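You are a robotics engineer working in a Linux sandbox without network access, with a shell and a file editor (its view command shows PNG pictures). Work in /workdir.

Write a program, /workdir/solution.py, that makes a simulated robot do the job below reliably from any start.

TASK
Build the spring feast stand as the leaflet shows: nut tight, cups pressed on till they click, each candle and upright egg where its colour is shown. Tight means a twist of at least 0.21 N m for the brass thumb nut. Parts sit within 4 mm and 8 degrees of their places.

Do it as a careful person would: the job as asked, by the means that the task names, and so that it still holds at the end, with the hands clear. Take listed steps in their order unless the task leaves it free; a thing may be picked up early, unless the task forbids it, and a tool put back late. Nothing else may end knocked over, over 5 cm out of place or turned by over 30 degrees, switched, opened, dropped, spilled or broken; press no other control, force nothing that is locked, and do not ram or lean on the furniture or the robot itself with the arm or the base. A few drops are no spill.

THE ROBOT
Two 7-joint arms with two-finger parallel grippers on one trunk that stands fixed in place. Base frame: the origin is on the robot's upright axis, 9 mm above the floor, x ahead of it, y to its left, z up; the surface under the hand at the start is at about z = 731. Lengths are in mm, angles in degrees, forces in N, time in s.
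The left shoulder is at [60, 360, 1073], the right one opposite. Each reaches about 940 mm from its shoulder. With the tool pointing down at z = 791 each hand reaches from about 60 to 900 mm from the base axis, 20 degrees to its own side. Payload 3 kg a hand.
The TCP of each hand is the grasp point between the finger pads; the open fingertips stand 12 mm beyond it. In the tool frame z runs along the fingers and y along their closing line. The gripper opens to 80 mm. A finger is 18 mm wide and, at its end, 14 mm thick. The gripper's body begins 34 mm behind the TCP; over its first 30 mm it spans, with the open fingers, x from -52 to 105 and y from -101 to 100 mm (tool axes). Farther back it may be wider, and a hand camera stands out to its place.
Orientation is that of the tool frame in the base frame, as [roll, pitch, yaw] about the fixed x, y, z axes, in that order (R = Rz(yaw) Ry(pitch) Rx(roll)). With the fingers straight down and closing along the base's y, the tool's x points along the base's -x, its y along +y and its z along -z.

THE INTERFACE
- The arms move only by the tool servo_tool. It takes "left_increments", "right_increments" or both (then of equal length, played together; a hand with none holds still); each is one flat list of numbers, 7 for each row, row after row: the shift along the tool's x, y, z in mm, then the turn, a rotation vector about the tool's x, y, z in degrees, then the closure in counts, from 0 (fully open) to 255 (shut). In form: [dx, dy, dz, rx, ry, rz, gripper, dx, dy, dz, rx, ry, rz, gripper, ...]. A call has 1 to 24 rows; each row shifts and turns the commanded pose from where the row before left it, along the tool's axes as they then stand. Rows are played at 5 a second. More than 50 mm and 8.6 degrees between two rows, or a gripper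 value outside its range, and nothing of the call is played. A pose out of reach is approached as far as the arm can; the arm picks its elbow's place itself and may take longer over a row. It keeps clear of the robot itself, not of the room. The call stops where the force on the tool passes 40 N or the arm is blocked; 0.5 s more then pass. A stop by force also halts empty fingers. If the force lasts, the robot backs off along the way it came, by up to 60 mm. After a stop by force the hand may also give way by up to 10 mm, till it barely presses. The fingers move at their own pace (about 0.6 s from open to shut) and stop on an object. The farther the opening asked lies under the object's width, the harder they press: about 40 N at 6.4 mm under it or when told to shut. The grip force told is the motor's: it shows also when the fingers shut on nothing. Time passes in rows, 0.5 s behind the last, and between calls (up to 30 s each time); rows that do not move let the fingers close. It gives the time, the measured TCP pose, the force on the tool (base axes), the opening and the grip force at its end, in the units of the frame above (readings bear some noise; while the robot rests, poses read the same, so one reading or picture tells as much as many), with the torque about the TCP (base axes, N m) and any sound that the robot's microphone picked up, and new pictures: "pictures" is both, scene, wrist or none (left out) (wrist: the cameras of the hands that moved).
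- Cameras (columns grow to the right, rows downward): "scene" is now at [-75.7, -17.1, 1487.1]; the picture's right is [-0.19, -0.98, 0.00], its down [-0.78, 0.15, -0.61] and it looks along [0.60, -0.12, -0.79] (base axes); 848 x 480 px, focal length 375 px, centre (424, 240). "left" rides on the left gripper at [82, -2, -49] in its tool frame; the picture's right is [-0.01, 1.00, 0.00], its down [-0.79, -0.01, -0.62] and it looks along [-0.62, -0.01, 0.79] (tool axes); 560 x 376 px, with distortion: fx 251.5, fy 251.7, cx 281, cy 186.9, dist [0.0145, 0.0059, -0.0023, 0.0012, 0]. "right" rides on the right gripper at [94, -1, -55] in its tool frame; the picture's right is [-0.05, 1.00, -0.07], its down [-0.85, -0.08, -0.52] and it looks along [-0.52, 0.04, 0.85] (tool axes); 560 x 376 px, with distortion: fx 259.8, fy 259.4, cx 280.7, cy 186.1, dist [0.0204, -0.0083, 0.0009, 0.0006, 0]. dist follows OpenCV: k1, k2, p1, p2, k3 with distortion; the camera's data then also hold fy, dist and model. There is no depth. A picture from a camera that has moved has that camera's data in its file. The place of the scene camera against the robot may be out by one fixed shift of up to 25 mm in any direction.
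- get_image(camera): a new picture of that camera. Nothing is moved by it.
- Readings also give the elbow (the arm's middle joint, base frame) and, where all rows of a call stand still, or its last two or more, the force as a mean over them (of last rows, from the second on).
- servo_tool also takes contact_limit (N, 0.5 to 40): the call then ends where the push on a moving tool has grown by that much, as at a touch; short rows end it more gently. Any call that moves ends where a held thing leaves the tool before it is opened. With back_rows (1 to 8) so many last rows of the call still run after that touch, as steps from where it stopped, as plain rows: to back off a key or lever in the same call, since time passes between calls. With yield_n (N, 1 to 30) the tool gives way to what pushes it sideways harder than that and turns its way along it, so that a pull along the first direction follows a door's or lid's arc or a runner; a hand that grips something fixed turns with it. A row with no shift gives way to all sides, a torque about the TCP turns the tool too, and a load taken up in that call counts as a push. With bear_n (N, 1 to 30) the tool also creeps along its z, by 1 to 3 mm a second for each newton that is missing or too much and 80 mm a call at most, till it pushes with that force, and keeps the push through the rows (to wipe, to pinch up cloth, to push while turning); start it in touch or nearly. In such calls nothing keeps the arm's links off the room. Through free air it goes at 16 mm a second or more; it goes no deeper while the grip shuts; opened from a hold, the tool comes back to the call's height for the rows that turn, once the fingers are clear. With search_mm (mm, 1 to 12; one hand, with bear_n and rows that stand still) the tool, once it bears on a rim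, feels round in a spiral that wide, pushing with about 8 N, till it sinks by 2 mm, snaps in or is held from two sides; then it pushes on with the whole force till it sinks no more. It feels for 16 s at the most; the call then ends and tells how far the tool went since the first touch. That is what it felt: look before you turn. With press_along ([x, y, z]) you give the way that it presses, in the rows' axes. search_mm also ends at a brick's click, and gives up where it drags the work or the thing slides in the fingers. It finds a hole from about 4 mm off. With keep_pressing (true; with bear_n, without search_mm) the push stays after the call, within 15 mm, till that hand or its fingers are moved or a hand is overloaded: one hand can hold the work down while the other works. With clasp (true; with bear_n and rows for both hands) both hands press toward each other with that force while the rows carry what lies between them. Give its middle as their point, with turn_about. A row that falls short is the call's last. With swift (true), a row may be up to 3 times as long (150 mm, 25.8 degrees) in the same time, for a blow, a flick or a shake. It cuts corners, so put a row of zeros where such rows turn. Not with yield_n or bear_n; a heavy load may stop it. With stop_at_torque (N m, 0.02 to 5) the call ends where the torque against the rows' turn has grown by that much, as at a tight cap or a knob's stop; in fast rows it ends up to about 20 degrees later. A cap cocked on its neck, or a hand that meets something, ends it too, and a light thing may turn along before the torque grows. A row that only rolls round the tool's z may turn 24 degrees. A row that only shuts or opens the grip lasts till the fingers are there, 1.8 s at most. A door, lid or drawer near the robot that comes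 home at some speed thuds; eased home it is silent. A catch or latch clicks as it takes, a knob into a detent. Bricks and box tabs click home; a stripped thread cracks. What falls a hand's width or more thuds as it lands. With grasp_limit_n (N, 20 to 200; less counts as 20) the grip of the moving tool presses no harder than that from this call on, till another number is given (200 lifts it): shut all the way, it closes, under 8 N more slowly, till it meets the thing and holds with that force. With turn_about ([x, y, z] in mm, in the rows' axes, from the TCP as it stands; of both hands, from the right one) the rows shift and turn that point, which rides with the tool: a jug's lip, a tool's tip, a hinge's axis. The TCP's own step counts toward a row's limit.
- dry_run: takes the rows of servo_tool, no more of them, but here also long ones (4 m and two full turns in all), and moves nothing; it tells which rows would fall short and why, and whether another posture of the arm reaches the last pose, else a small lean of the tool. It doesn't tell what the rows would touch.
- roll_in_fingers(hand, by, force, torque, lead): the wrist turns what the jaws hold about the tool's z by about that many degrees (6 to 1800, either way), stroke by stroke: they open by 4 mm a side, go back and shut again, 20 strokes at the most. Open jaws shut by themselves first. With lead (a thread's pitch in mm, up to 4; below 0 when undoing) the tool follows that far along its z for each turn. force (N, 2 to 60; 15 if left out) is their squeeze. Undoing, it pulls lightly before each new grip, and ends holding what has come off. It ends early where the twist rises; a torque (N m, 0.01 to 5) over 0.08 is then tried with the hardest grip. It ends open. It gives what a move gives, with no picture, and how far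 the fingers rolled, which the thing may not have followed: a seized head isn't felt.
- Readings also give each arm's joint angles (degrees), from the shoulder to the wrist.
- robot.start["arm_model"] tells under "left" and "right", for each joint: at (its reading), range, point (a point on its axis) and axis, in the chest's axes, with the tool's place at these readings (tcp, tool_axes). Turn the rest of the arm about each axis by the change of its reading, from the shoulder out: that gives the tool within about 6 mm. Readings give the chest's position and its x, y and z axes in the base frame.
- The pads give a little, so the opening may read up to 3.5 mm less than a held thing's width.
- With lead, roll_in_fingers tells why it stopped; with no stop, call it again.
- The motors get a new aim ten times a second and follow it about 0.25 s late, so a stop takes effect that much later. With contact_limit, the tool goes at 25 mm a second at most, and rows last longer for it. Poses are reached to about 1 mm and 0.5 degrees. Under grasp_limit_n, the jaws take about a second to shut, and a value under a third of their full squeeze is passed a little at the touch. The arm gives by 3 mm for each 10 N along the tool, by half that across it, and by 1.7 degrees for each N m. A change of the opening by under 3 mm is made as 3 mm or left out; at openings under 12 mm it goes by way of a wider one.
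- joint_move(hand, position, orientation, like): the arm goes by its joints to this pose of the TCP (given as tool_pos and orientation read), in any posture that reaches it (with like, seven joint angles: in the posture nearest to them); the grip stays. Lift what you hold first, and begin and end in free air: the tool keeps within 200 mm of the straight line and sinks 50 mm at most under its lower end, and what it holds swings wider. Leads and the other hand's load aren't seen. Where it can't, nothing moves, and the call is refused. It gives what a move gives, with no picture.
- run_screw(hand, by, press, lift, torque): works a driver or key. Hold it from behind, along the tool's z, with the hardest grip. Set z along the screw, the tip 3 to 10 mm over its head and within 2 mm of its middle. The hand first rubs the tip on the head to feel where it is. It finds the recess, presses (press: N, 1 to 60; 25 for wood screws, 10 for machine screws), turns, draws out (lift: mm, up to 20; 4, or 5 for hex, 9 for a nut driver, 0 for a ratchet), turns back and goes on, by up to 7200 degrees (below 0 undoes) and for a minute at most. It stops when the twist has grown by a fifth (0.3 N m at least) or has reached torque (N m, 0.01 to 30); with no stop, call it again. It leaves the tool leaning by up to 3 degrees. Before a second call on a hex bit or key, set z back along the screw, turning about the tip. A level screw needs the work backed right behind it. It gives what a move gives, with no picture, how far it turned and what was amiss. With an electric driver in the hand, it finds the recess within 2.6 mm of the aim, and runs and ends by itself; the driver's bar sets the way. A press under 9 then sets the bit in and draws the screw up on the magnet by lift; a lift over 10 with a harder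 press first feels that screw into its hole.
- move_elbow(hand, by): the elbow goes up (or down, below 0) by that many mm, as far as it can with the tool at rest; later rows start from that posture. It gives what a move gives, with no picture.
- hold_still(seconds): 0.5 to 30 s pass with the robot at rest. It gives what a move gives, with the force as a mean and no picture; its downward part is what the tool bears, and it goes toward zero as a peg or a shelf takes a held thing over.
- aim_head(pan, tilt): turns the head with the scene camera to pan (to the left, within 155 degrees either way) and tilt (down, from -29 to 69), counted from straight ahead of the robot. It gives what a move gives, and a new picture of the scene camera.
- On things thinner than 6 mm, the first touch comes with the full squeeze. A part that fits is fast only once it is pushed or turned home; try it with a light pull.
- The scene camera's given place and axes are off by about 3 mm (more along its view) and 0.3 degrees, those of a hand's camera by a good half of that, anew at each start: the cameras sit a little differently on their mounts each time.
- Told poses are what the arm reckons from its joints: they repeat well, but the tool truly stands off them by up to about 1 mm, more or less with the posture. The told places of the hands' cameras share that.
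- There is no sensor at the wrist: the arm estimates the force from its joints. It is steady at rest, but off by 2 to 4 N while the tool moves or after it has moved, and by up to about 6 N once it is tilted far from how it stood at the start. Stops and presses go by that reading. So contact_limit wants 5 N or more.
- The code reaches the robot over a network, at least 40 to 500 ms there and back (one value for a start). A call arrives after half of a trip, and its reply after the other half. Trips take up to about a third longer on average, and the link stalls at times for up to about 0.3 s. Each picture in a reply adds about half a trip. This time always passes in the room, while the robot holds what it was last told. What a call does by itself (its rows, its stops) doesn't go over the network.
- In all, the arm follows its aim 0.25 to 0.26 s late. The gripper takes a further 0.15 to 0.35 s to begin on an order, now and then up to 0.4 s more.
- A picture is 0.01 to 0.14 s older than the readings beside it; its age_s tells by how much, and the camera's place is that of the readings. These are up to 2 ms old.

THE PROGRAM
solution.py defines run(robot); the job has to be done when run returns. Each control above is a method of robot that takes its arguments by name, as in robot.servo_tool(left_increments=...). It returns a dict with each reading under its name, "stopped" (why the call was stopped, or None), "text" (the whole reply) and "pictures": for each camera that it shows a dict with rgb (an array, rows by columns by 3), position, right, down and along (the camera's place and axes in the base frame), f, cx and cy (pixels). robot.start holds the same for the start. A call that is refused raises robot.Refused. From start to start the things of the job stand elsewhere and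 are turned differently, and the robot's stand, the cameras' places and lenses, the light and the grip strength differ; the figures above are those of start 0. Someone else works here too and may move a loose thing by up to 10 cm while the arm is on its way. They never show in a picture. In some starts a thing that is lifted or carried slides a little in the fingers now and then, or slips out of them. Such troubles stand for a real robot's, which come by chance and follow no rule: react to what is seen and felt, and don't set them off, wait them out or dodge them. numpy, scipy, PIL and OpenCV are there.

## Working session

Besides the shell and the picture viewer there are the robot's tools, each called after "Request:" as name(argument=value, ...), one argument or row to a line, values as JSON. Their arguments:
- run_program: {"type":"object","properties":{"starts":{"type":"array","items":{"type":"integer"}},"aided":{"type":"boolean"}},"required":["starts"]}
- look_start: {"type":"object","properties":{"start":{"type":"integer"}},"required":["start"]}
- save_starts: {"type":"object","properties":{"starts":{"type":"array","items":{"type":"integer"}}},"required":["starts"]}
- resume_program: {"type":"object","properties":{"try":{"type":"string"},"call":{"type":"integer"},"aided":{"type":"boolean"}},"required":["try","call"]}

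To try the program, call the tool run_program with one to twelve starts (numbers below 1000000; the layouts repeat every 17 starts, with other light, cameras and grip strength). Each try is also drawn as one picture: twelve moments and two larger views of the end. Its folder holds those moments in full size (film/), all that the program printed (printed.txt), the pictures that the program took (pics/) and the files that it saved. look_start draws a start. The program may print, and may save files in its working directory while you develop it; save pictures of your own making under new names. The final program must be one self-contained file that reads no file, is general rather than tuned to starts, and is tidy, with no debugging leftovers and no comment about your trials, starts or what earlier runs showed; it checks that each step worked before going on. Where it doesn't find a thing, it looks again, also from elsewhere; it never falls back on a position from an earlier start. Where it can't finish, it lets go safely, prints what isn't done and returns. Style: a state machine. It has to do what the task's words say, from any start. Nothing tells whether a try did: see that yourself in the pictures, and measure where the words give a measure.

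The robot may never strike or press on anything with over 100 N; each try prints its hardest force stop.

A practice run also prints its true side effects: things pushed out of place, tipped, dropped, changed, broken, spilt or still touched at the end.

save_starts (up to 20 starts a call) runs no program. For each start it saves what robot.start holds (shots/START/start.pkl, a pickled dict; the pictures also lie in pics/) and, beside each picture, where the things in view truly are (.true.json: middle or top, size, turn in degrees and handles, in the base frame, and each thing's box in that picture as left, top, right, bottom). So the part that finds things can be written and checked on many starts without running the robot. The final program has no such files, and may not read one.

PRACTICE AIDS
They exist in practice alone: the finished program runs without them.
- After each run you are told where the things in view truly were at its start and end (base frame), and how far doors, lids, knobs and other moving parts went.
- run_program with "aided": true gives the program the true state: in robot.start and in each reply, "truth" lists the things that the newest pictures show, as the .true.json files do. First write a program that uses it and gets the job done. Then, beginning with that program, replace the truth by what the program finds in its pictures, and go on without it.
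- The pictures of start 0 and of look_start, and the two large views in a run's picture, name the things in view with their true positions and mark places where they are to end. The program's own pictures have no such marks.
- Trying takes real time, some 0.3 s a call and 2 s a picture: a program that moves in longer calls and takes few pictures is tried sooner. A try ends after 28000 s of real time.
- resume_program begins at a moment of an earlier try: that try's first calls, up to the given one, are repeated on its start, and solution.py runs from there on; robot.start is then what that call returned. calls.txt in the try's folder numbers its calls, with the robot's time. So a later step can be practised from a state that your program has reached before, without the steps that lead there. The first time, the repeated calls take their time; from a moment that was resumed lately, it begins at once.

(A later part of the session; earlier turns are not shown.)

```bash
cd /workdir && awk 'length>120 {print FILENAME":"FNR": "$0}' src/*.py
```

```text
src/b_shapes.py:187:     tenon = [(side * x, z) for x, z in ((4.05, 0), (4.05, 2.5 - TENON_LENGTH), (2.75, -TENON_LENGTH)) for side in (-1, 1)]
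src/b_shapes.py:241:             solids.append(Solid([(x, side * (opening / 2 + y), z) for y, z in section for x in (-half, half)], "finger"))
src/d_robot.py:137:         return self.play([self.aim @ level(ORIGIN, by) for by in np.linspace(-0.1, 1, rows).clip(0) * degrees], **options)
src/d_robot.py:148:                 stopped = self.call("roll_in_fingers", hand=self.name, by=6, force=30, torque=torque, lead=pitch)["stopped"]
src/d_robot.py:161:         self.call("joint_move", hand=self.name, position=position.tolist(), orientation=[180.0, 0.0, 180.0], like=EASY_POSTURE)
src/e_scene.py:215:         if match > max(0.3, 0.75 * scored[0][0]) and all(abs(wrap(yaw - other, period)) > 15 + period / 40 for other in chosen):
src/e_scene.py:300:         if thing.kind != "arm" and thing.pose.tilt < (12 if thing.kind in ("egg", "candle") else 4) and len(reaches) > 2:
src/e_scene.py:358:         self.loose = [thing for thing in self.loose if all(thing.share_in(egg) < 0.2 for egg in self.built if egg.kind == "egg")]
src/e_scene.py:366:         """Brings the loose things up to date with fresh views. Doubtful ones have to hold their own against new guesses."""
src/f_plan.py:42:     lines = [np.roll((along, *across), k) for along in np.linspace(-1, 1, 15) for across in CORNERS[:4, 1:] for k in range(3)]
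src/f_plan.py:48:     """How near two hands come, where the second has this pose in the first one's frame. Between fingers it counts fourfold."""
src/f_plan.py:93:             *(Pinch(Pose(vec(0, -17, 10), turn(X, 90) @ turn(Z, flip)), HUB_HEIGHT, (4,), 10, True) for flip in (0, 180)),
src/f_plan.py:97:             *(Pinch(Pose(at, turn(X, side) @ turn(Z, flip)), width, backs, 5, True) for side in (90, -90) for flip in (0, 180)
src/f_plan.py:100:     "nut": [Pinch(Pose(8.5 * Z), 2 * NUT_RADIUS, (6, 9)), Pinch(Pose(8.5 * Z, turn(X, 180)), 2 * NUT_RADIUS, (8.5,), 0, True)],
src/f_plan.py:133:         for (rank, back), lean in itertools.product(enumerate(pinch.backs), {side * by for by in slants for side in (1, -1)}):
src/f_plan.py:137:                 found.append(Grasp(pinch.cost + 0.7 * slant + 6 * bool(slant) + 8 * rank, tool, width, 28 - held[:, 2].min()))
src/f_plan.py:172:         """bumps are poses on the way to which the tool met something; other_at is where the other hand is going to be."""
src/f_plan.py:176:             self.things += [(hand_shape(round(other.width)), tool), *([(other.load.shape, tool @ other.hold)] if other.load else [])]
src/f_plan.py:180:         self.floor = np.clip(min(feet, default=scene.z), scene.z - 4, scene.z)  # the table's height, by the part to be taken
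src/f_plan.py:205:         doubt = max(4 + self.variety - 4 * len(self.bumps), 1)  # the fittings are known roughly, till a bump bears them out
src/f_plan.py:238:         route.cost = (40 * ramp(angles[:, 2].max() - max(angles[0, 2], 35), 0, 60) + 15 * ramp(angles[1:, 3].max(), 157, 170)
src/f_plan.py:250:         """The route up, over everything and down to the goal, from where the arm can go on to the further poses; or None."""
src/f_plan.py:284:                 options.append((effort + self.strain(tool) + abs(norm(sight) - distance) / 6 + max(slant + 10 - apart, 0)
src/f_plan.py:314:             if all(unlike(tool, other) > 25 for other in tried) and sum(norm(tool.p - other.p) < 65 for other in tried) < 7:
src/f_plan.py:342:         return self.best_take(thing, lambda grasp, limit: self.best_option(places, grasp, (NARROW_SPARE,), limit), makeshift)
src/f_plan.py:359:             relative, openings = first.tool.inverse @ grasp.tool, (first.width + NARROW_SPARE, grasp.width + NARROW_SPARE)
src/f_plan.py:369:         return self.best_take(thing, lambda grasp, limit: self.second_grasp(grasp, seating_grasps, limit), makeshift=True)
src/f_plan.py:378:         for *spot, yaw, tip, roll in itertools.product((340, 420, 500, 580), (-240, -120, 0, 120, 240), (170, 240, 310, 380),
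src/f_plan.py:383:                             + 20 * ramp(scene.room(tool.p), 160, 60) + (abs(yaw) + abs(tip) + abs(roll)) / 8 + self.jitter(), tool))
src/f_plan.py:387:             if all(planner.gaps(pose, planner.boxes, 35).min() >= 35 for planner, pose in ((self, tool), (taker, goal), (taker, hover))):
src/f_plan.py:390:                 if rows and taker.route(hover, leeway) and Planner(scene, hand.other, other_at=tool).route(hover, leeway):
src/f_plan.py:399:         takes = [(pose @ grasp.tool, hand_boxes(grasp.width + NARROW_SPARE)) for pose in same_poses(thing.kind, thing.pose)
src/f_plan.py:405:             return (norm(way) / 8 - min(tall.query(cloud + way)[0].min(), 50) + max(abs(norm(outward + way) - 520), 150) / 2
src/f_plan.py:410:                        and all(low.query(cloud + part * way)[0].min() > least for part in np.linspace(0.1, 1, 8))), key=cost)
src/f_plan.py:422:                 tool = Pose(flat(thing.centre - 6 * R[:, 2]) + (foot + max(share * height, 2) - (box_corners(fingers) @ R[2]).min()) * Z, R)
src/f_plan.py:423:                 while thing.shape.contains(thing.pose.local(tool.p)) or box_distance(tool.local(cloud), fingers).min() < 3:
src/g_job.py:12: PECKS = sorted(itertools.product((0, 1.8, -1.8), np.linspace(-2.4, 2.4, 9)), key=lambda xy: math.hypot(0.7 * xy[0], xy[1]))[:19]
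src/g_job.py:16: MOST_OFF, MOST_LEANS = 3.5, (5.8, 7.5, 9.0)  # how far off a part may look: at first, after some tries, and once it has passed
src/g_job.py:96:         self.bumps, self.tried = [], []  # poses that the tool did not get to; errands begun since the last grasp or push
src/g_job.py:125:             reply = hand.play(through([hand.aim, *rows[near:near + 2]], ROW_SHIFT * pace, ROW_TURN * pace) + rows[near + 2:])
src/g_job.py:311:                     if thing in scene.named(thing)[open_seats.count(str(thing)):] and colours & set(thing.shape.colours)]
src/g_job.py:315:                 scene.review(self.observe(circle(100, 0, 8, spot), scene.things(scene.leaflet), distance=280), self.seat)
src/g_job.py:371:         for way, part, errand, hand in sorted(attempts, key=lambda attempt: self.tried.count(attempt[2:]) // MOST_ALIKE):
src/g_job.py:391:             shift *= ramp(now.quality, 0.3, 0.5) * (0.4 + 0.6 * ramp(norm(shift), 1.5, 3))  # a small one is mostly noise
src/g_job.py:427:         grasp = giving.second_grasp(Grasp(0.0, giver.hold.inverse, giver.held_width), taking.seating_grasps(thing, self.places()))
src/g_job.py:485:         self.option = replace(self.option, tool=tool, rows=self.planner().route(tool.shifted(hover * target.R[:, 2]), [tool]))
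src/g_job.py:502:             seen = refit(replace(hand.load, pose=tool @ hold), [view], (), slack=freedom * vec(0.1, 0.1, 1, 0.1, 3, 0.1),
src/g_job.py:510:         starts = [pads @ Pose(sunk * Z, turn(Y, swung)) @ pads.inverse @ before.pose for sunk in (0, 5, 10) for swung in (0, 9, -9)]
src/g_job.py:533:         fresh = refit(former, views, others, slack=slack, frame=former.pose, reaches=(12, 6, 3, 2) if seat.parent else (4, 3, 2))
src/g_job.py:537:         if seat.kind == "candle":  # let go nearer to upright than its cup, it settles on its foot and not against the wall
src/g_job.py:586:                 if hand.meets_twist(NUT_TWIST, NUT_PITCH) or stalls > 1:  # unpressed, the stand may give before that twist
src/g_job.py:660:         seen = max((refit(replace(thing, pose=pose), views, self.scene.things(thing), slack=slack, frame=Pose(pose(joint)))
src/g_job.py:671:         sideways = {"count": 3, "distance": 180, "slant": 55} if seat.kind == "egg" else {}  # only so its band shows its lean
```

```bash
cd /workdir && cp -r src /tmp/src_ctx11 && cat src/f_plan.py
```

```text
# ---------------------------------------------------------------- planning

# Boxes in the tool's frame, each by two opposite corners: palm, body, both cameras, bracket and wrist.
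HAND_BODY = [[(-22, -103, -60), (22, 103, -33)], [(-33, -104, -108), (33, 104, -52)],
             [(-55, -19, -90), (-30, 19, -45)], [(62, -30, -100), (114, 30, -40)],
             [(30, -27, -115), (90, 27, -60)], [(-92, -65, -290), (55, 65, -115)]]
FINGER = [[(-9, 0, -7), (9, 14.5, 12)], [(-10.5, 5, -17), (10.5, 21, -7)], [(-10.5, 8, -34), (10.5, 27, -17)]]
CORNERS = vec(*itertools.product((-1, 1), repeat=3))
CARRY_HEIGHT = 112.0  # over the table: clear of any loose part, wherever it stands
WALL_GAP = 20.0  # walls may stand this close beyond the table's sides and back
LINK_RADIUS, ARMS_APART = 65.0, 210.0  # the robot stops where the middles of its arms come nearer


def hand_boxes(opening, load=np.zeros((0, 3))):
    """The middles and half sizes of boxes round the hand and these points of its load."""
    fingers = [(vec(*box) + opening / 2 * Y) * (1, side, 1) for box in FINGER for side in (-1, 1)]
    _, cell = np.unique(load // 35, axis=0, return_inverse=True)
    chunks = [load[cell.ravel() == k] for k in np.unique(cell)]
    boxes = vec(*HAND_BODY, *fingers, *((chunk.min(0), chunk.max(0)) for chunk in chunks))
    return boxes.mean(1), np.abs(boxes[:, 1] - boxes[:, 0]) / 2


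def box_distance(points, boxes):
    """The distance of each point to the nearest box; below 0 inside."""
    points, middles, halves = (np.ascontiguousarray(array.T, np.float32) for array in (points, *boxes))
    beyond = np.abs(points[:, None] - middles[..., None]) - halves[..., None]
    return (np.sqrt(np.sum(np.maximum(beyond, 0) ** 2, 0)) + np.minimum(beyond.max(0), 0)).min(0).astype(float)


def box_corners(boxes):
    return (boxes[0][:, None] + boxes[1][:, None] * CORNERS).reshape(-1, 3)


@lru_cache(maxsize=None)
def hand_shape(opening):
    return Shape([Solid(box, "finger") for box in box_corners(hand_boxes(opening)).reshape(-1, 8, 3)], spacing=9.0)


@lru_cache(maxsize=None)
def hand_edges(opening):
    """Points along the edges of the hand's boxes, box by box."""
    lines = [np.roll((along, *across), k) for along in np.linspace(-1, 1, 15) for across in CORNERS[:4, 1:] for k in range(3)]
    middles, halves = hand_boxes(opening)
    return middles[:, None] + halves[:, None] * vec(*lines)


def hands_gap(relative, openings):
    """How near two hands come, where the second has this pose in the first one's frame. Between fingers it counts fourfold."""
    gap, body = math.inf, len(HAND_BODY)
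    for pose, (own, other) in ((relative, openings), (relative.inverse, openings[::-1])):
        points, (middles, halves) = pose(hand_edges(round(other))), hand_boxes(own)
        gap = min(gap, box_distance(points.reshape(-1, 3), (middles[:body], halves[:body])).min(),
                  4 * box_distance(points[body:].reshape(-1, 3), (middles[body:], halves[body:])).min())
    return gap


def unlike(a, b):
    """How much two poses differ, with 2 mm counted as a degree."""
    return norm(turn_vector(a.R.T @ b.R)) + norm(a.p - b.p) / 2


def spin_of(R):
    """How far a tool is turned about the vertical, from DOWN."""
    upright = turn(swing(R[:, 2], -Z)) @ R
    return wrap(heading(upright[:, 1]) - 90)


def glide(a, b, long_way, bow):
    """Rows from a to b that turn about the vertical, on a line bowed forward by that much."""
    spins = spin_of(a.R), spin_of(b.R)
    by = wrap(spins[1] - spins[0])
    by -= long_way * math.copysign(360, by)
    lean = turn_vector((turn(Z, by) @ a.R).T @ b.R)
    n = math.ceil(max((norm(b.p - a.p) + np.pi * bow) / ROW_SHIFT, (abs(by) + norm(lean)) / ROW_TURN, 1))
    return [Pose(a.p + (b.p - a.p) * t + bow * math.sin(np.pi * t) * X, turn(Z, by * t) @ a.R @ turn(lean, t))
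            for t in np.arange(1, n + 1) / n]


@dataclass
class Pinch:
    """A place to take a part by. The frame's y is the closing line, and its z points to the hand."""
    frame: Pose
    width: float
    backs: tuple  # how far the TCP may stay behind the frame's origin
    cost: float = 0.0
    makeshift: bool = False  # only good for moving the part to a better spot


PINCHES = {
    "egg": [Pinch(Pose(EGG_WAIST * Z), 2 * EGG_RADIUS, (4,)),
            Pinch(Pose(EGG_HEIGHT / 2 * Z, turn(X, 90)), EGG_HEIGHT, (4,), 20, True)],
    "hub": [Pinch(Pose(13 * Z), 2 * HUB_HALF, (4, 7)),
            *(Pinch(Pose(vec(0, -17, 10), turn(X, 90) @ turn(Z, flip)), HUB_HEIGHT, (4,), 10, True) for flip in (0, 180)),
            Pinch(Pose(7 * Z, turn(X, 180)), 2 * HUB_HALF, (4,), 10, True)],
    "arm": [*(Pinch(level(vec(6, 0, 5.5), flip), ARM_THICKNESS, (8.3, 10.5)) for flip in (180, 0)),
            *(Pinch(level(vec(ARM_REACH, 0, 10.7), spin), 17.4, (7.5,), 30, True) for spin in range(0, 360, 45)),
            *(Pinch(Pose(at, turn(X, side) @ turn(Z, flip)), width, backs, 5, True) for side in (90, -90) for flip in (0, 180)
              for at, width, backs in ((vec(ARM_REACH + 2, 0, 7.4), 21.8, (6, 8.5)), (vec(45, 0, -8), 9, (8, 10))))],
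    "dish": [Pinch(Pose(vec(0, side * 43.6, 22.5), turn(X, -side * 12.5)), 4, (7,)) for side in (1, -1)],
    "nut": [Pinch(Pose(8.5 * Z), 2 * NUT_RADIUS, (6, 9)), Pinch(Pose(8.5 * Z, turn(X, 180)), 2 * NUT_RADIUS, (8.5,), 0, True)],
    "cup": [Pinch(Pose(21 * Z), 2 * CUP_RADIUS, (4, 7)), Pinch(Pose(10.7 * Z, turn(X, 180)), 37.1, (4, 7), 5, True)],
    "pot": [Pinch(Pose(62 * Z), 2 * POT_RADIUS, (4,)), Pinch(Pose(68 * Z), 2 * POT_RADIUS, (4,), 8),
            Pinch(Pose(27 * Z), 55.0, (7,), 10, True), Pinch(Pose(11 * Z), 54.5, (7,), 20, True)],
    "candle": [Pinch(Pose(64 * Z), 2 * CANDLE_RADIUS, (4, 7)), Pinch(Pose(35 * Z), 2 * CANDLE_RADIUS, (5, 8), 5, True)],
}
SYMMETRY = {"hub": 90, "arm": 360}  # the other parts are round
LEANS = (0, 12, 24, 35, 43, 50)
WIDE_SPARE, NARROW_SPARE = 18.0, 10.0  # by how much the open fingers are wider than the part


def same_poses(kind, pose):
    """The poses in which the part looks as it does in this one."""
    first = heading(pose.R[2]) if kind not in SYMMETRY else 0
    return [pose @ level(ORIGIN, first + spin) for spin in range(0, 360, SYMMETRY.get(kind, 10))]


@dataclass
class Grasp:
    cost: float
    tool: Pose  # in the part's frame
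    width: float
    hover: float = 40.0  # how far back the fingers are clear of the part


@lru_cache(maxsize=None)
def grasps(kind, shape, scale, makeshift):
    """The grasps of a part, cheapest first. A part that is screwed or pressed on has to be held straight for it."""
    slants = {by: by for by in (LEANS[:1] if kind in ("nut", "cup") else LEANS)}
    if makeshift:
        slants = {by: abs(wrap(by, 90)) for by in range(0, 50 if kind in SYMMETRY else 155, 15)}
    found = []
    for pinch in PINCHES[kind]:
        for (rank, back), lean in itertools.product(enumerate(pinch.backs), {side * by for by in slants for side in (1, -1)}):
            tool = Pose(scale * pinch.frame.p, pinch.frame.R @ turn(Y, lean) @ DOWN) @ Pose(-back * Z)
            held, slant, width = tool.local(shape.cloud), slants[abs(lean)], scale * pinch.width
            if (makeshift or not pinch.makeshift) and box_distance(held, hand_boxes(width + 3)).min() > 0.3:
                found.append(Grasp(pinch.cost + 0.7 * slant + 6 * bool(slant) + 8 * rank, tool, width, 28 - held[:, 2].min()))
    return sorted(found, key=lambda grasp: grasp.cost)


@dataclass
class Place:
    """Where a part may be put: in a seat of the stand, or else on the table."""
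    pose: Pose
    seat: object = None
    cost: float = 0.0


class Route(list):
    """Rows for the tool, with a cost for how awkward they are for the arm."""
    cost = 0.0


@dataclass
class Option:
    """A pose of the tool in which it takes a part, or lets go of it at a place."""
    cost: float
    tool: Pose
    width: float
    spare: float
    place: Place = None
    rows: Route = None  # lead the hand from where it is to hover before the pose
    stroke: np.ndarray = None  # the way that the tool goes on from there, if it pushes the part


class Planner:
    """Finds poses and paths for one hand that keep clear of the scene as it is now."""

    CELL = 40.0

    def __init__(self, scene, hand, ignore=(), variety=0, bumps=(), other_at=None):
        """bumps are poses on the way to which the tool met something; other_at is where the other hand is going to be."""
        self.scene, self.hand, self.things, self.bumps = scene, hand, scene.things(*ignore), bumps
        if hand.other not in ignore:
            other, tool = hand.other, other_at or hand.other.pose
            self.things += [(hand_shape(round(other.width)), tool), *([(other.load.shape, tool @ other.hold)] if other.load else [])]
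        self.variety, self.random = variety, np.random.default_rng(variety)
        self.margin = -1.5 if hand.load else 0.5  # a part in the hand has to go on as it was planned
        feet = [thing.pose(thing.shape.vertices)[:, 2].min() for thing in ignore if isinstance(thing, Thing)]
        self.floor = np.clip(min(feet, default=scene.z), scene.z - 4, scene.z)  # the table's height, by the part to be taken
        clouds = [pose(shape.cloud) for shape, pose in self.things] + [scene.fittings]
        self.points = np.vstack(clouds)
        self.owner = np.repeat(np.arange(len(clouds)), [len(cloud) for cloud in clouds])
        cells, index = np.unique(np.round(self.points / self.CELL), axis=0, return_inverse=True)
        self.cells, self.cell_of = cells * self.CELL, index.ravel()
        self.boxes = hand_boxes(hand.width, hand.hold(hand.load.shape.cloud)) if hand.load else hand_boxes(hand.width)

    def jitter(self):
        """A random cost, so that a step that failed is next tried in another way."""
        return 8 * np.clip(self.variety - 1, 0, 3) * self.random.random()

    def gaps(self, tool, boxes, reach):
        """The distances from the boxes to each thing, to the fittings, and to the table or a wall."""
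        near = (box_distance(tool.local(self.cells), boxes) < reach + 0.87 * self.CELL)[self.cell_of]
        gaps = np.full(len(self.things) + 2, float(reach))
        np.minimum.at(gaps, self.owner[near], box_distance(tool.local(self.points[near]), boxes))
        corners = tool(box_corners(boxes))
        gaps[-1] = min(corners[:, 2].min() - self.floor, self.scene.room(corners, 1000).min() + WALL_GAP)
        return gaps

    def crowding(self, tool, boxes):
        """A cost that grows as things come near the hand; infinite where it would touch."""
        *things, fittings, room = self.gaps(tool, boxes, 12)
        bumps = sum(unlike(tool, bump) < 15 for bump in self.bumps)
        doubt = max(4 + self.variety - 4 * len(self.bumps), 1)  # the fittings are known roughly, till a bump bears them out
        if min(*things, room) < self.margin or bumps > 1 or fittings < -doubt:
            return math.inf
        return 40 * np.sum(ramp(vec(*things), 12, 0) ** 2) + 30 * ramp(fittings, 2, -3) + 45 * bumps

    def strain(self, tool):
        """A cost for a wrist that is turned far, or lies very near to the shoulder or far from it."""
        way = tool(-210 * Z) - self.hand.linkage.points[0]
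        return (abs(wrap(spin_of(tool.R) - 0.6 * heading(way))) / 20
                + 30 * ramp(norm(way), 330, 230) + 30 * ramp(norm(way), 720, 820))

    def eased(self, tool):
        """The pose, leant so that the wrist keeps its distance from the shoulder."""
        way = tool(-210 * Z) - self.hand.linkage.points[0]
        return tool.turned(turn(unit(np.cross(Z, way)), 40 * ramp(norm(way), 325, 190)), tool.p)

    def elbow_room(self, joints):
        balls, other = self.hand.linkage.forearm(joints), self.hand.other
        other_arm = np.vstack([other.linkage.points[0], *(() if other.load else other.parked)])
        return min(norm(balls[:, None] - self.cells, axis=2).min() - 10, balls[:, 2].min() - self.scene.z,
                   self.scene.room(balls, 1000).min() + WALL_GAP / 2,
                   norm(balls[:, None] - other_arm, axis=2).min() - ARMS_APART + LINK_RADIUS)

    def follow(self, rows, onward=()):
        """The rows as a route; None where the arm can't go along them and onward, or would hit something."""
        postures = [self.hand.joints]
        least = min(LINK_RADIUS, self.elbow_room(postures[0]) - 3)
        for count, pose in enumerate([*rows, *onward], len(rows) + len(onward)):
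            if count % 2 or postures[-1][3] < 80:  # every other pose will do, unless the arm is nearly stretched
                postures.append(self.hand.linkage.solve(postures[-1], pose))
                if postures[-1] is None or self.elbow_room(postures[-1]) < least:
                    return None
        route, angles = Route(rows), np.abs(postures)
        route.cost = (40 * ramp(angles[:, 2].max() - max(angles[0, 2], 35), 0, 60) + 15 * ramp(angles[1:, 3].max(), 157, 170)
                      + 30 * ramp(np.abs(np.diff(postures, axis=0)).max(), 28, 60)
                      + 30 * ramp(min(joints[5] for joints in postures[1:]), 18, 0))
        return route

    def line(self, goal, then=()):
        """The straight route to the goal, or None."""
        rows = between(self.hand.aim, goal, 15, ROW_TURN)
        free = all(self.gaps(pose, self.boxes, 6).min() > 4 for pose in rows)
        return self.follow(rows, through([goal, *then], ROW_SHIFT, ROW_TURN)) if free else None

    def route(self, goal, then=(), boxes=None):
        """The route up, over everything and down to the goal, from where the arm can go on to the further poses; or None."""
        start, boxes, routes = self.hand.aim, boxes or self.boxes, []
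        onward = through([goal, *then], ROW_SHIFT, ROW_TURN)
        corners = box_corners(boxes)
        for bow, long_way in ((0, False), (130, False), (0, True), (130, True)):
            if routes and (long_way or routes[-1].cost < 10):
                break
            across = [start, *glide(start, goal, long_way, bow)]
            lowest = max(self.scene.z + CARRY_HEIGHT - (corners @ pose.R[2]).min() for pose in across)
            for height in lowest + np.arange(0, 280, 25):
                raised = [self.eased(pose.shifted(max(height - pose.p[2], 0) * Z)) for pose in across]
                if all(self.gaps(pose, boxes, 24).min() >= 24 for pose in raised):
                    break
            up, down = (between(a, b, 30, ROW_TURN) for a, b in ((start, raised[0]), (raised[-1], goal)))
            route = self.follow(up + through(raised, ROW_SHIFT, ROW_TURN) + down, onward)
            if route and all(self.gaps(pose, boxes, 3).min() > self.margin + 1.5 for pose in route[len(up):]):
                route.cost += bow / 30 + max(height - lowest - 150, 0) / 5
                routes.append(route)
        return min(routes, key=lambda route: route.cost, default=None)

    def viewpoint(self, points, screens, earlier, R=None, distance=150, slant=25):
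        """Rows to a pose that shows the points past the screens, from another side than the earlier views.

        The line of sight should be about that long, and at least that far off the vertical.
        """
        hand, middle, options = self.hand, points.mean(0), []
        turns = [turn(Z, spin) @ turn(Y, lean) @ DOWN for spin in range(-120, 121, 30) for lean in (0, 25, -20)]
        for tool_R in turns if R is None else [R, *turns]:
            effort = norm(turn_vector(tool_R.T @ (hand.pose.R if R is None else R))) / (25 if R is None else 4)
            for offset in itertools.product(vec(-20, 25, 70) - slant, (-55, 0, 55), (60, 85, 110, 140, 180, 230, 290)):
                tool = Pose(middle - tool_R @ offset, tool_R)
                sight = middle - tool(hand.mount.p)
                apart = min((angle(sight, middle - view.pose.p) for view in earlier), default=90)
                steeper = slant - angle(sight, -Z)
                options.append((effort + self.strain(tool) + abs(norm(sight) - distance) / 6 + max(slant + 10 - apart, 0)
                                + max(steeper * slant / 37, -(steeper + 20) / 3, 0) + 2 * (offset[1] == 0)
                                + norm(tool.p - hand.pose.p) / 150 + self.jitter(), tool))
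        best, corners = (math.inf, None), box_corners(self.boxes)
        for cost, tool in sorted(options, key=lambda option: option[0]):
            if cost >= best[0] - 3:
                break
            if tool(corners)[:, 2].min() > self.scene.z + CARRY_HEIGHT and self.gaps(tool, self.boxes, 16).min() >= 16:
                cost += 60 * (1 - hand.view(hand.lens, tool).sees(points, screens).mean())
                rows = cost < best[0] - 3 and self.route(tool)
                if rows and cost + rows.cost < best[0]:
                    best = cost + rows.cost, rows
        return best[1]

    def best_option(self, places, grasp, spares, limit=math.inf):
        """The best of the places at which the hand can get to a part in this grasp, or None."""
        options = []
        for spare in spares:
            boxes = hand_boxes(grasp.width + spare)
            for place in places:
                tool = place.pose @ grasp.tool
                if tool.R[2, 2] < -0.3 and abs(tool.R[2, 1]) < 0.52:
                    cost = place.cost + self.strain(tool) + 30 * abs(tool.R[2, 1]) + spares[0] - spare + self.jitter()
                    if cost < limit:
                        options.append(Option(cost + self.crowding(tool, boxes), tool, grasp.width, spare, place))
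        best, tried = None, []
        for option in sorted(options, key=lambda option: option.cost):
            tool = option.tool
            if option.cost + 3 * bool(best) >= limit:
                break
            if all(unlike(tool, other) > 25 for other in tried) and sum(norm(tool.p - other.p) < 65 for other in tried) < 7:
                tried.append(tool)
                if self.hand.load:  # it is lowered straight down
                    rows = self.route(tool.shifted(grasp.hover * Z), [tool, tool @ Pose(-40 * Z)])
                else:
                    boxes = hand_boxes(grasp.width + option.spare)
                    rows = self.route(tool @ Pose(-grasp.hover * Z), [tool, tool.shifted(50 * Z)], boxes)
                if rows and option.cost + rows.cost < limit:
                    limit = option.cost + rows.cost
                    best = replace(option, cost=limit, rows=rows)
        return best

    def best_take(self, thing, sequel, makeshift):
        """The best way to take the thing, or None. sequel(grasp, limit) tells how it could go on from a grasp."""
        best, limit = None, math.inf
        sources = [Place(pose) for pose in same_poses(thing.kind, thing.pose)]
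        for grasp in grasps(thing.kind, thing.shape, self.scene.scale, makeshift):
            if grasp.cost + 8 > limit:
                break
            take = self.best_option(sources, grasp, (WIDE_SPARE, NARROW_SPARE), limit - grasp.cost)
            then = take and sequel(grasp, 2 * (limit - grasp.cost - take.cost))
            if then:
                limit = grasp.cost + take.cost + then.cost / 2
                best = replace(take, cost=limit)
        return best

    def transfer(self, thing, places, makeshift=False):
        """The best way to take the thing so that it can go to one of the places, or None."""
        return self.best_take(thing, lambda grasp, limit: self.best_option(places, grasp, (NARROW_SPARE,), limit), makeshift)

    def seating_grasps(self, thing, places):
        """All the grasps in which this hand could bring the thing to one of the places, cheapest first."""
        found = []
        for grasp in grasps(thing.kind, thing.shape, self.scene.scale, False):
            put = grasp.cost < 35 and self.best_option(places, grasp, (NARROW_SPARE,))
            for spin in range(0, 360, SYMMETRY.get(thing.kind, 30)) if put else ():
                found.append(replace(grasp, cost=grasp.cost + put.cost, tool=level(ORIGIN, spin) @ grasp.tool))
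        return sorted(found, key=lambda grasp: grasp.cost)

    def second_grasp(self, first, candidates, limit=math.inf):
        """The best of the grasps for the other hand while this one holds the part in the first, or None."""
        best = None
        for grasp in candidates:
            if grasp.cost >= limit:
                break
            relative, openings = first.tool.inverse @ grasp.tool, (first.width + NARROW_SPARE, grasp.width + NARROW_SPARE)
            gap = hands_gap(relative, (first.width, grasp.width))
            cost = grasp.cost + 200 * ramp(gap, 30, 5) ** 2 + self.jitter()
            if gap > 5 and cost < limit and all(hands_gap(pose, openings) > 5 for back in (0, 20, 45)
                                                for pose in (relative @ Pose(-back * Z), relative.shifted(back * Z))):
                best, limit = replace(grasp, cost=cost), cost
        return best

    def relay(self, thing, seating_grasps):
        """The best way to take the thing so that the other hand can take it over, or None."""
        return self.best_take(thing, lambda grasp, limit: self.second_grasp(grasp, seating_grasps, limit), makeshift=True)

    def meeting(self, taker, grasp):
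        """Rows that hold the load out to where the taker's hand can get to it in this grasp, or None."""
        hand, scene, options = self.hand, self.scene, []
        relative = hand.hold @ grasp.tool
        apart = unit(relative.R[:, 2] - Z) * hand.side
        ahead = unit(np.cross(relative.R[:, 2] + Z + 0.01 * X, apart))
        even = vec(ahead, apart, np.cross(ahead, apart))  # both wrists to their own sides, equally high
        for *spot, yaw, tip, roll in itertools.product((340, 420, 500, 580), (-240, -120, 0, 120, 240), (170, 240, 310, 380),
                                                       (0, 25, -25), (0, 25, -25), (0, 20, -20)):
            tool = Pose(spot + scene.z * Z, turn(Z, yaw) @ turn(X, roll) @ turn(Y, tip) @ even)
            over_stand = ramp(norm(flat(tool.p - scene.stand.pose.p)), 220, 140)
            options.append((self.strain(tool) + taker.strain(tool @ relative) + spot[2] / 12 + 20 * over_stand
                            + 20 * ramp(scene.room(tool.p), 160, 60) + (abs(yaw) + abs(tip) + abs(roll)) / 8 + self.jitter(), tool))
        for _, tool in sorted(options, key=lambda option: option[0])[:600]:
            goal = tool @ relative
            hover = goal @ Pose(-(grasp.hover + 30) * Z)
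            if all(planner.gaps(pose, planner.boxes, 35).min() >= 35 for planner, pose in ((self, tool), (taker, goal), (taker, hover))):
                rows = self.route(tool, [tool @ Pose(-100 * Z)])
                leeway = [goal @ Pose(R=turn(Z, by)) for by in (10, -10)]
                if rows and taker.route(hover, leeway) and Planner(scene, hand.other, other_at=tool).route(hover, leeway):
                    return rows
        return None

    def shoves(self, thing):
        """The free ways along which the thing could be shoved, first those after which it is the easiest to take."""
        cloud, outward = thing.pose(thing.shape.cloud), flat(thing.centre - self.hand.linkage.points[0])
        low, tall = (cKDTree(self.points[self.points[:, 2] > cloud[:, 2].min() + over]) for over in (3, 22))
        least = min(low.query(cloud)[0].min(), 4) - 1.5
        takes = [(pose @ grasp.tool, hand_boxes(grasp.width + NARROW_SPARE)) for pose in same_poses(thing.kind, thing.pose)
                 for grasp in grasps(thing.kind, thing.shape, self.scene.scale, True)]
        takes = [(tool, boxes) for tool, boxes in takes if tool.R[2, 2] < -0.75 and abs(tool.R[2, 1]) < 0.4]
        takes = [takes[k] for k in self.random.permutation(len(takes))[:60]]

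        def cost(way):
            return (norm(way) / 8 - min(tall.query(cloud + way)[0].min(), 50) + max(abs(norm(outward + way) - 520), 150) / 2
                    + min([120, *(self.crowding(tool.shifted(way), boxes) for tool, boxes in takes)]) + self.jitter())

        ways = [length * turn(Z, yaw)[:, 0] for yaw in range(0, 360, 10) for length in (25, 38, 55, 80)]
        return sorted((way for way in ways if self.scene.room(thing.centre + way) > 70
                       and all(low.query(cloud + part * way)[0].min() > least for part in np.linspace(0.1, 1, 8))), key=cost)

    def push(self, thing):
        """A stroke of the shut fingers that shoves the thing to where it has more room, or None."""
        cloud, boxes = thing.pose(thing.shape.cloud), hand_boxes(0)
        body, fingers = zip(*(np.split(half, [len(HAND_BODY)]) for half in boxes))
        foot, height = cloud[:, 2].min(), np.ptp(cloud[:, 2])
        leans = [ORIGIN] + [side * by * axis for by in (9, 18, 34) for side in (1, -1) for axis in (X, Y)]
        for way in self.shoves(thing)[:30]:
            places = []
            for spin, lean, share in itertools.product(range(0, 360, 30), leans, (0.3, 0.55, 0.8)):
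                R = turn(Z, heading(way) + spin) @ turn(lean) @ DOWN
                tool = Pose(flat(thing.centre - 6 * R[:, 2]) + (foot + max(share * height, 2) - (box_corners(fingers) @ R[2]).min()) * Z, R)
                while thing.shape.contains(thing.pose.local(tool.p)) or box_distance(tool.local(cloud), fingers).min() < 3:
                    tool = tool.shifted(-3 * unit(way))
                if box_distance(tool.local(cloud), body).min() > 8:
                    places.append(Place(tool, cost=(norm(lean) + abs(wrap(spin, 90))) / 2 + 40 * share
                                        + sum(self.crowding(tool.shifted(part * way), boxes) for part in (0.5, 1))))
            option = self.best_option(places, Grasp(0.0, Pose(), 0.0, height + 15), (0.0,))
            if option:
                return replace(option, stroke=way)
        return None

    def free_places(self, thing, rests):
        """Places on the bare table, in easy reach, where the thing rests in one of these ways."""
        scene, shoulder = self.scene, self.hand.linkage.points[0]
        spots = scene.table(np.mgrid[-200:400:20.0, -500:501:20.0, 0:1].reshape(3, -1).T)
        fitting, low = self.owner == len(self.things), self.points[:, 2] < scene.z + 280
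        gaps = [cKDTree(self.points[mask, :2]).query(spots[:, :2])[0] for mask in (low & ~fitting, fitting)]
        room = np.min([gaps[0], 2 * gaps[1], scene.room(spots)], axis=0)
        across = np.maximum(self.hand.side * (scene.stand.pose.p - spots)[:, 1], 0)
        costs = np.maximum(150 - room, 0) + np.abs(norm(flat(spots - shoulder), axis=1) - 520) / 5 + across / 2
        costs[norm(spots - thing.centre, axis=1) < 70] = math.inf
        places = []
        for rank in range(3):
            spot = spots[costs.argmin()]
            costs[norm(spots - spot, axis=1) < 90] = math.inf
            for k in rests:
                for yaw in range(-180, 180, 30) if k or thing.kind in SYMMETRY else [0]:
                    pose = resting(thing.shape, turn(Z, yaw) @ turn(RESTS[thing.kind][k][0]), spot)
                    places += [Place(same, cost=20 * rank + 200 * bool(k)) for same in same_poses(thing.kind, pose)]
        return places
```

```bash
cd /workdir && cat src/d_robot.py; sed -n 183,190p src/b_shapes.py; echo ...; sed -n 232,244p src/b_shapes.py; echo ...; sed -n 208,219p src/e_scene.py; echo ...; sed -n 294,306p src/e_scene.py; echo ...; sed -n 350,385p src/e_scene.py; sed -n 1,30p src/a_geometry.py
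```

```text
# ---------------------------------------------------------------- the robot

ROW_SHIFT, ROW_TURN, CALL_ROWS = 45.0, 8.0, 24
FULL_OPENING, PAD_MIDDLE, FINGERTIP = 80.0, 2.7, 12.0
JOINT_MARGINS = vec(6, 6, 6, 2.5, 6, 6, 5)
EASY_POSTURE = [0.0, -20.0, 0.0, 140.0, 0.0, 60.0, 0.0]


class Trouble(Exception):
    """A step did not go as planned."""


def between(a, b, shift, degrees):
    """Evenly spaced poses after a, up to b, in steps no longer than these."""
    rotation = turn_vector(a.R.T @ b.R)
    n = math.ceil(max(norm(b.p - a.p) / shift, norm(rotation) / degrees, 1e-6))
    return [Pose(a.p + (b.p - a.p) * k / n, a.R @ turn(rotation, k / n)) for k in range(1, n + 1)]


def through(poses, shift, degrees):
    """The same along straight lines from pose to pose."""
    return [pose for a, b in zip(poses, poses[1:]) for pose in between(a, b, shift + 1e-6, degrees + 1e-6)]


class Linkage:
    """An arm's joints, to foresee how it will stand along a path."""

    def __init__(self, model, chest):
        self.at, self.limits = vec(*model["at"]), vec(*model["range"])
        self.points, self.axes = chest(model["point"]), unit(vec(*model["axis"])) @ chest.R.T
        self.tool = chest @ Pose(model["tcp"], np.transpose(model["tool_axes"]))

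    def forward(self, joints):
        """The tool's pose, and a point and an axis for each joint."""
        moved, points, axes = Pose(), [], []
        for point, axis, by in zip(self.points, self.axes, joints - self.at):
            points.append(moved(point))
            axes.append(moved.R @ axis)
            moved = moved @ Pose().turned(turn(axis, by), point)
        return moved @ self.tool, np.array(points), np.array(axes)

    def solve(self, joints, goal):
        """The joints nearest to these that reach a nearby goal, or None."""
        low = np.minimum(self.limits[:, 0] + JOINT_MARGINS, joints - 0.2)
        high = np.maximum(self.limits[:, 1] - JOINT_MARGINS, joints + 0.2)
        for _ in range(12):
            tool, points, axes = self.forward(joints)
            error = np.r_[(goal.p - tool.p) / 300, cv2.Rodrigues(goal.R @ tool.R.T)[0][:, 0]]
            if norm(error) < 0.003:
                return joints if np.all((joints > low) & (joints < high)) else None
            jacobian = np.hstack([np.cross(axes, tool.p - points) / 300, axes]).T
            step = jacobian.T @ np.linalg.solve(jacobian @ jacobian.T + 0.002 * np.eye(6), error)
            joints = joints + np.degrees(step)
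        return None

    def forearm(self, joints):
        """The middles of balls that cover the elbow, the forearm and the wrist."""
        tool, points, axes = self.forward(joints)
        bulges = [points[k] + side * 60 * axes[k] for k in (3, 5) for side in (-1, 1)]
        return np.vstack([np.linspace(points[3], points[4], 5), *bulges, tool(-230 * Z)])


class Hand:
    """One arm with its gripper and camera. Both hands share the dict of latest readings."""

    def __init__(self, name, robot, readings):
        self.name, self.robot, self.readings = name, robot, readings
        self.side, self.other = 1 if name == "left" else -1, None
        chest = Pose(readings["chest position"], np.transpose(readings["chest axes"]))
        self.linkage = Linkage(readings["arm_model"][name], chest)
        self.lens = readings["pictures"][name]
        self.told_mount = self.mount = self.pose.inverse @ camera_pose(self.lens)
        self.tone, self.opening, self.aim, self.heard = Tone(), FULL_OPENING, self.pose, ""
        self.load, self.hold, self.held_width = None, Pose(), 0.0  # what the fingers hold, its pose in them, its width
        self.parked = ()  # points along the forearm, as it stands while the other hand works

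    def reading(self, name):
        return np.array(self.readings[f"{self.name}_{name}"], float)

    @property
    def pose(self):
        return Pose(self.reading("tool_pos"), Rotation.from_euler("xyz", self.reading("orientation"), True).as_matrix())

    @property
    def width(self):
        return float(self.reading("gripper_width"))

    @property
    def joints(self):
        return self.reading("joint angles")

    @property
    def force(self):
        return self.reading("wrist_force")

    def call(self, control, **arguments):
        reply = getattr(self.robot, control)(**arguments)
        self.readings.update(reply)
        self.aim = self.pose
        self.heard += reply.get("heard") or ""
        if self.load:
            self.load.pose = self.pose @ self.hold
            if self.width < 0.5 * self.held_width:
                thing, self.load = self.load, None
                raise Trouble(f"the {thing} slipped out of the fingers")
        return reply

    def play(self, poses, **options):
        """Takes the tool through these poses, one row each. Gives the last reply."""
        closure, rows = 255 * (1 - self.opening / FULL_OPENING), []
        doubt = 0.25 + 0.65 * ramp(norm(poses[-1].p - self.aim.p), 20, 250)
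        for a, b in zip([self.aim, *poses], poses):
            rows.append([*a.local(b.p), *turn_vector(a.R.T @ b.R), closure])
        for first in range(0, len(rows), CALL_ROWS):
            increments = [float(value) for row in rows[first:first + CALL_ROWS] for value in row]
            reply = self.call("servo_tool", **{f"{self.name}_increments": increments}, **options)
            if reply["stopped"]:
                return reply
        scatter = poses[-1].p - self.pose.p
        if norm(scatter) < 2:  # the tool settles a little beside its aim, differently each time
            self.aim = Pose(poses[-1].p - doubt * scatter, self.pose.R)
        return reply

    def move(self, *path, pace=1.0, **options):
        """Goes in straight lines through the poses of the path."""
        return self.play(through([self.aim, *path], ROW_SHIFT * pace, ROW_TURN * pace), **options)

    def rest(self, rows=1, **options):
        return self.play([self.aim] * rows, **options)

    def grip(self, opening, **options):
        self.opening = float(np.clip(opening, 0, FULL_OPENING))
        return self.rest(**options)

    def twist(self, degrees, rows=CALL_ROWS, **options):
        """Rolls the tool clockwise, after a short rest."""
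        return self.play([self.aim @ level(ORIGIN, by) for by in np.linspace(-0.1, 1, rows).clip(0) * degrees], **options)

    def roll_left(self, way):
        """How far the wrist can roll clockwise (1) or the other way (-1) in one stroke."""
        low, high = self.linkage.limits[6] + (25, -25)
        return min(self.joints[6] - low if way * self.side > 0 else high - self.joints[6], 200)

    def meets_twist(self, torque, pitch):
        """Whether what the fingers hold stands this clockwise twist. They end open."""
        with suppress(self.robot.Refused):
            for _ in range(2):  # the wrist's reading is rough, and may miss the rise
                stopped = self.call("roll_in_fingers", hand=self.name, by=6, force=30, torque=torque, lead=pitch)["stopped"]
                self.opening = self.width
                if "twist" in str(stopped):
                    return True
        return False

    @property
    def crooked(self):
        """Whether the elbow has drifted far to one side."""
        return abs(self.joints[2]) > 40

    def straighten(self, position):
        """Goes by the joints to a position in free air, fingers down and elbow up."""
        self.call("joint_move", hand=self.name, position=position.tolist(), orientation=[180.0, 0.0, 180.0], like=EASY_POSTURE)

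    def view(self, picture, tool=None, at_load=False):
        """The picture as a view. The load hides what is behind it, unless it is the very thing to be looked at."""
        tool = tool or camera_pose(picture) @ self.told_mount.inverse
        load = [(self.load.shape, tool @ self.hold)] if self.load and not at_load else []
        return View(picture, tool @ self.mount, self.tone, [(fingers_shape(round(self.width)), tool), *load])

    def picture(self):
        return self.robot.get_image(camera=self.name)["pictures"][self.name]

    def look(self, at_load=False):
        return self.view(self.picture(), at_load=at_load)

    def calibrate(self, pictures):
        """Finds the camera's colour cast, and its true place from the edges of the open black pads."""
        self.tone = measure_tone([View(picture, camera_pose(picture)) for picture in pictures])
        edges = [([8.75, side * 49.5, z], side * Y) for side in (-1, 1) for z in range(-3, 9)]
        edges += [([8.75, side * y, 10], Z) for side in (-1, 1) for y in np.arange(41.5, 48, 0.5)]
        points, outward = (np.array(column, float) for column in zip(*edges))
        mean = {**pictures[0], "rgb": np.mean([p["rgb"] for p in pictures], axis=0, dtype=np.float32)}
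        for reach in (24, 12, 6, 3, 2):
            view = View(mean, self.mount)
            uv = view.project(points)
            along = unit(view.project(points + np.cross(X, outward)) - uv)
            normals = along[:, ::-1] * (-1, 1)
            offsets = np.arange(-reach - 3, reach + 3.1, 0.5)
            profile = sample(view.rgb, uv[:, None] + offsets[:, None] * normals[:, None]).mean(2)
            profile = profile ** GAMMA if reach < 5 else -1 / (profile + 10)
            rise = np.maximum(profile[:, 2:] - profile[:, :-2], 0)
            rise = np.maximum(rise - 0.7 * rise.max(1, keepdims=True), 0) + 1e-9
            found = rise @ offsets[1:-1] / rise.sum(1)
            slope = np.column_stack([np.sum((view.project(points - axis) - uv) * normals, 1) for axis in (X, Y, Z)])
            shift = least_squares(lambda d: slope @ d - found, np.zeros(3), loss="soft_l1", f_scale=0.2).x
            self.mount = self.mount.shifted(shift)


    """The origin is where the tenon leaves the hub; x runs out to the peg."""
    upper = [(-4.05, ARM_TOP), (15.8, ARM_TOP), (35.2, -3.55), (54.9, -3.55), (69.3, 5.1), (80.3, 5.1)]
    lower = [(-4.05, 0), (15.6, 0), (35.2, -12.5), (55, -12.5), (69.8, -3.5), (80.3, -3.5)]
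    bar = [prism(upper[i:i + 2] + lower[i:i + 2], ARM_THICKNESS, "brass") for i in range(5)]
    tenon = [(side * x, z) for x, z in ((4.05, 0), (4.05, 2.5 - TENON_LENGTH), (2.75, -TENON_LENGTH)) for side in (-1, 1)]
    at = ARM_REACH * X
    head = [lathe([(4, 3.7), (8.7, 9.1), (8.7, DISC_TOP)], "brass", 24, at),
            lathe([(3.1, DISC_TOP), (3.1, PEG_TOP - 2), (1.8, PEG_TOP)], "brass", 12, at)]
...


@lru_cache(maxsize=None)
def fingers_shape(opening):
    """The palm and both fingers in the tool's frame."""
    solids = [block(-21, 21, -102, 102, -45, -33, "finger")]
    for side in (-1, 1):
        for section, half in (([(0, 12), (14, 12), (14, -6.5), (0, -6.5)], 9),
                              ([(8, -6.5), (14, -6.5), (26, -27), (26, -36), (8, -36)], 10.5)):
            solids.append(Solid([(x, side * (opening / 2 + y), z) for y, z in section for x in (-half, half)], "finger"))
    return Shape(solids)


...
    for yaw in np.arange(0, max(period, 1), 10):
        pose = resting(shape, turn(Z, yaw) @ turn(rest), flat(spot) + z * Z)
        match = colour_match(shape, pose, views, shifts=offsets, points=30)
        scored.append((match.max(), yaw, pose.shifted(offsets[match > 0.97 * match.max() - 1e-9].mean(0))))
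    scored.sort(reverse=True)
    chosen = {}
    for match, yaw, pose in scored:
        if match > max(0.3, 0.75 * scored[0][0]) and all(abs(wrap(yaw - other, period)) > 15 + period / 40 for other in chosen):
            chosen[yaw] = pose
    return list(chosen.values())


...
                        yield self.thing(kind, tint, pose)

    def settle(self, thing, views, others, reaches=(6, 4, 3, 2)):
        """Fits a loose thing; where it could not be resting, it counts for nothing."""
        tip = 10 if thing.kind == "arm" or thing.pose.tilt > 10 else 2
        thing = refit(thing, views, others, slack=(10, 10, 3, tip, tip, 20), reaches=reaches)
        if thing.kind != "arm" and thing.pose.tilt < (12 if thing.kind in ("egg", "candle") else 4) and len(reaches) > 2:
            upright = replace(thing, pose=thing.pose.turned(turn(swing(thing.pose.R[:, 2], Z)), thing.centre))
            thing = refit(upright, views, others, slack=(3, 3, 1, 0.001, 0.001, 3), reaches=(2,))
        foot = thing.pose(thing.shape.vertices)[:, 2].min() - self.floor(thing.centre)
        printed = self.leaflet.shape.contains(self.leaflet.pose.local(thing.centre), 4)
        mounted = any(other.kind == thing.kind and norm(other.centre - thing.centre) < 15 for other in self.built)
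        possible = -7 < foot < 20 and self.room(thing.centre) > 0 and not printed and not mounted
...
        self.prune()

    def prune(self):
        """Of two things in the same place, only the likelier stays."""
        for weak, strong in itertools.combinations(sorted(self.loose, key=lambda thing: thing.quality), 2):
            hollow = (weak.kind == "dish") != (strong.kind == "dish")
            if weak in self.loose and not hollow and max(weak.share_in(strong), strong.share_in(weak)) > 0.2:
                self.loose.remove(weak)
        self.loose = [thing for thing in self.loose if all(thing.share_in(egg) < 0.2 for egg in self.built if egg.kind == "egg")]

    def named(self, name):
        """The loose things of this colour and kind, the likeliest first."""
        return sorted((thing for thing in self.loose if str(thing) == str(name)),
                      key=lambda thing: 0.15 * (thing.pose.tilt > 30) - thing.quality)

    def review(self, views, sought=None):
        """Brings the loose things up to date with fresh views. Doubtful ones have to hold their own against new guesses."""
        doubtful = []
        for thing in list(self.loose):
            others, core = self.things(thing), thing.pose(thing.shape.core)
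            showing = [view for view in views
                       if thing is sought or view.zoom(thing.centre) > 0.6 and view.sees(core, others).mean() > 0.7]
            if showing:
                fresh = self.settle(thing, showing, others)
                if len(showing) > 1 and fresh.quality > 0.65 and fresh.pose.tilt < 30:
                    thing.pose, thing.quality = fresh.pose, fresh.quality
                elif len(showing) > 1 or fresh.quality < 0.25:
                    self.loose.remove(thing)
                    doubtful += [fresh] if fresh.quality > 0.5 else []
        self.detect(views)
        self.loose += doubtful
        self.prune()
        if sought and sought.colour == "red" and not self.named(sought):
            self.detect(views, {"red": ("red",)})  # it may lie on the copper tray


"""Builds the spring feast stand that the leaflet shows.

Every part has a geometric model, which is fitted to pictures from the hand cameras.
Grasps and paths are planned against the fitted scene, and a state machine takes the
leaflet's steps in order, checking each by sight and touch. Units: mm, degrees, N.
"""
import itertools
import math
from contextlib import suppress
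from dataclasses import dataclass, replace
from enum import Enum, auto
from functools import cached_property, lru_cache

import cv2
import numpy as np
from scipy.optimize import least_squares, minimize
from scipy.spatial import ConvexHull, cKDTree
from scipy.spatial.transform import Rotation

# ---------------------------------------------------------------- geometry

X, Y, Z = np.eye(3)
ORIGIN = np.zeros(3)
norm = np.linalg.norm


def vec(*values):
    return np.array(values, float)
```

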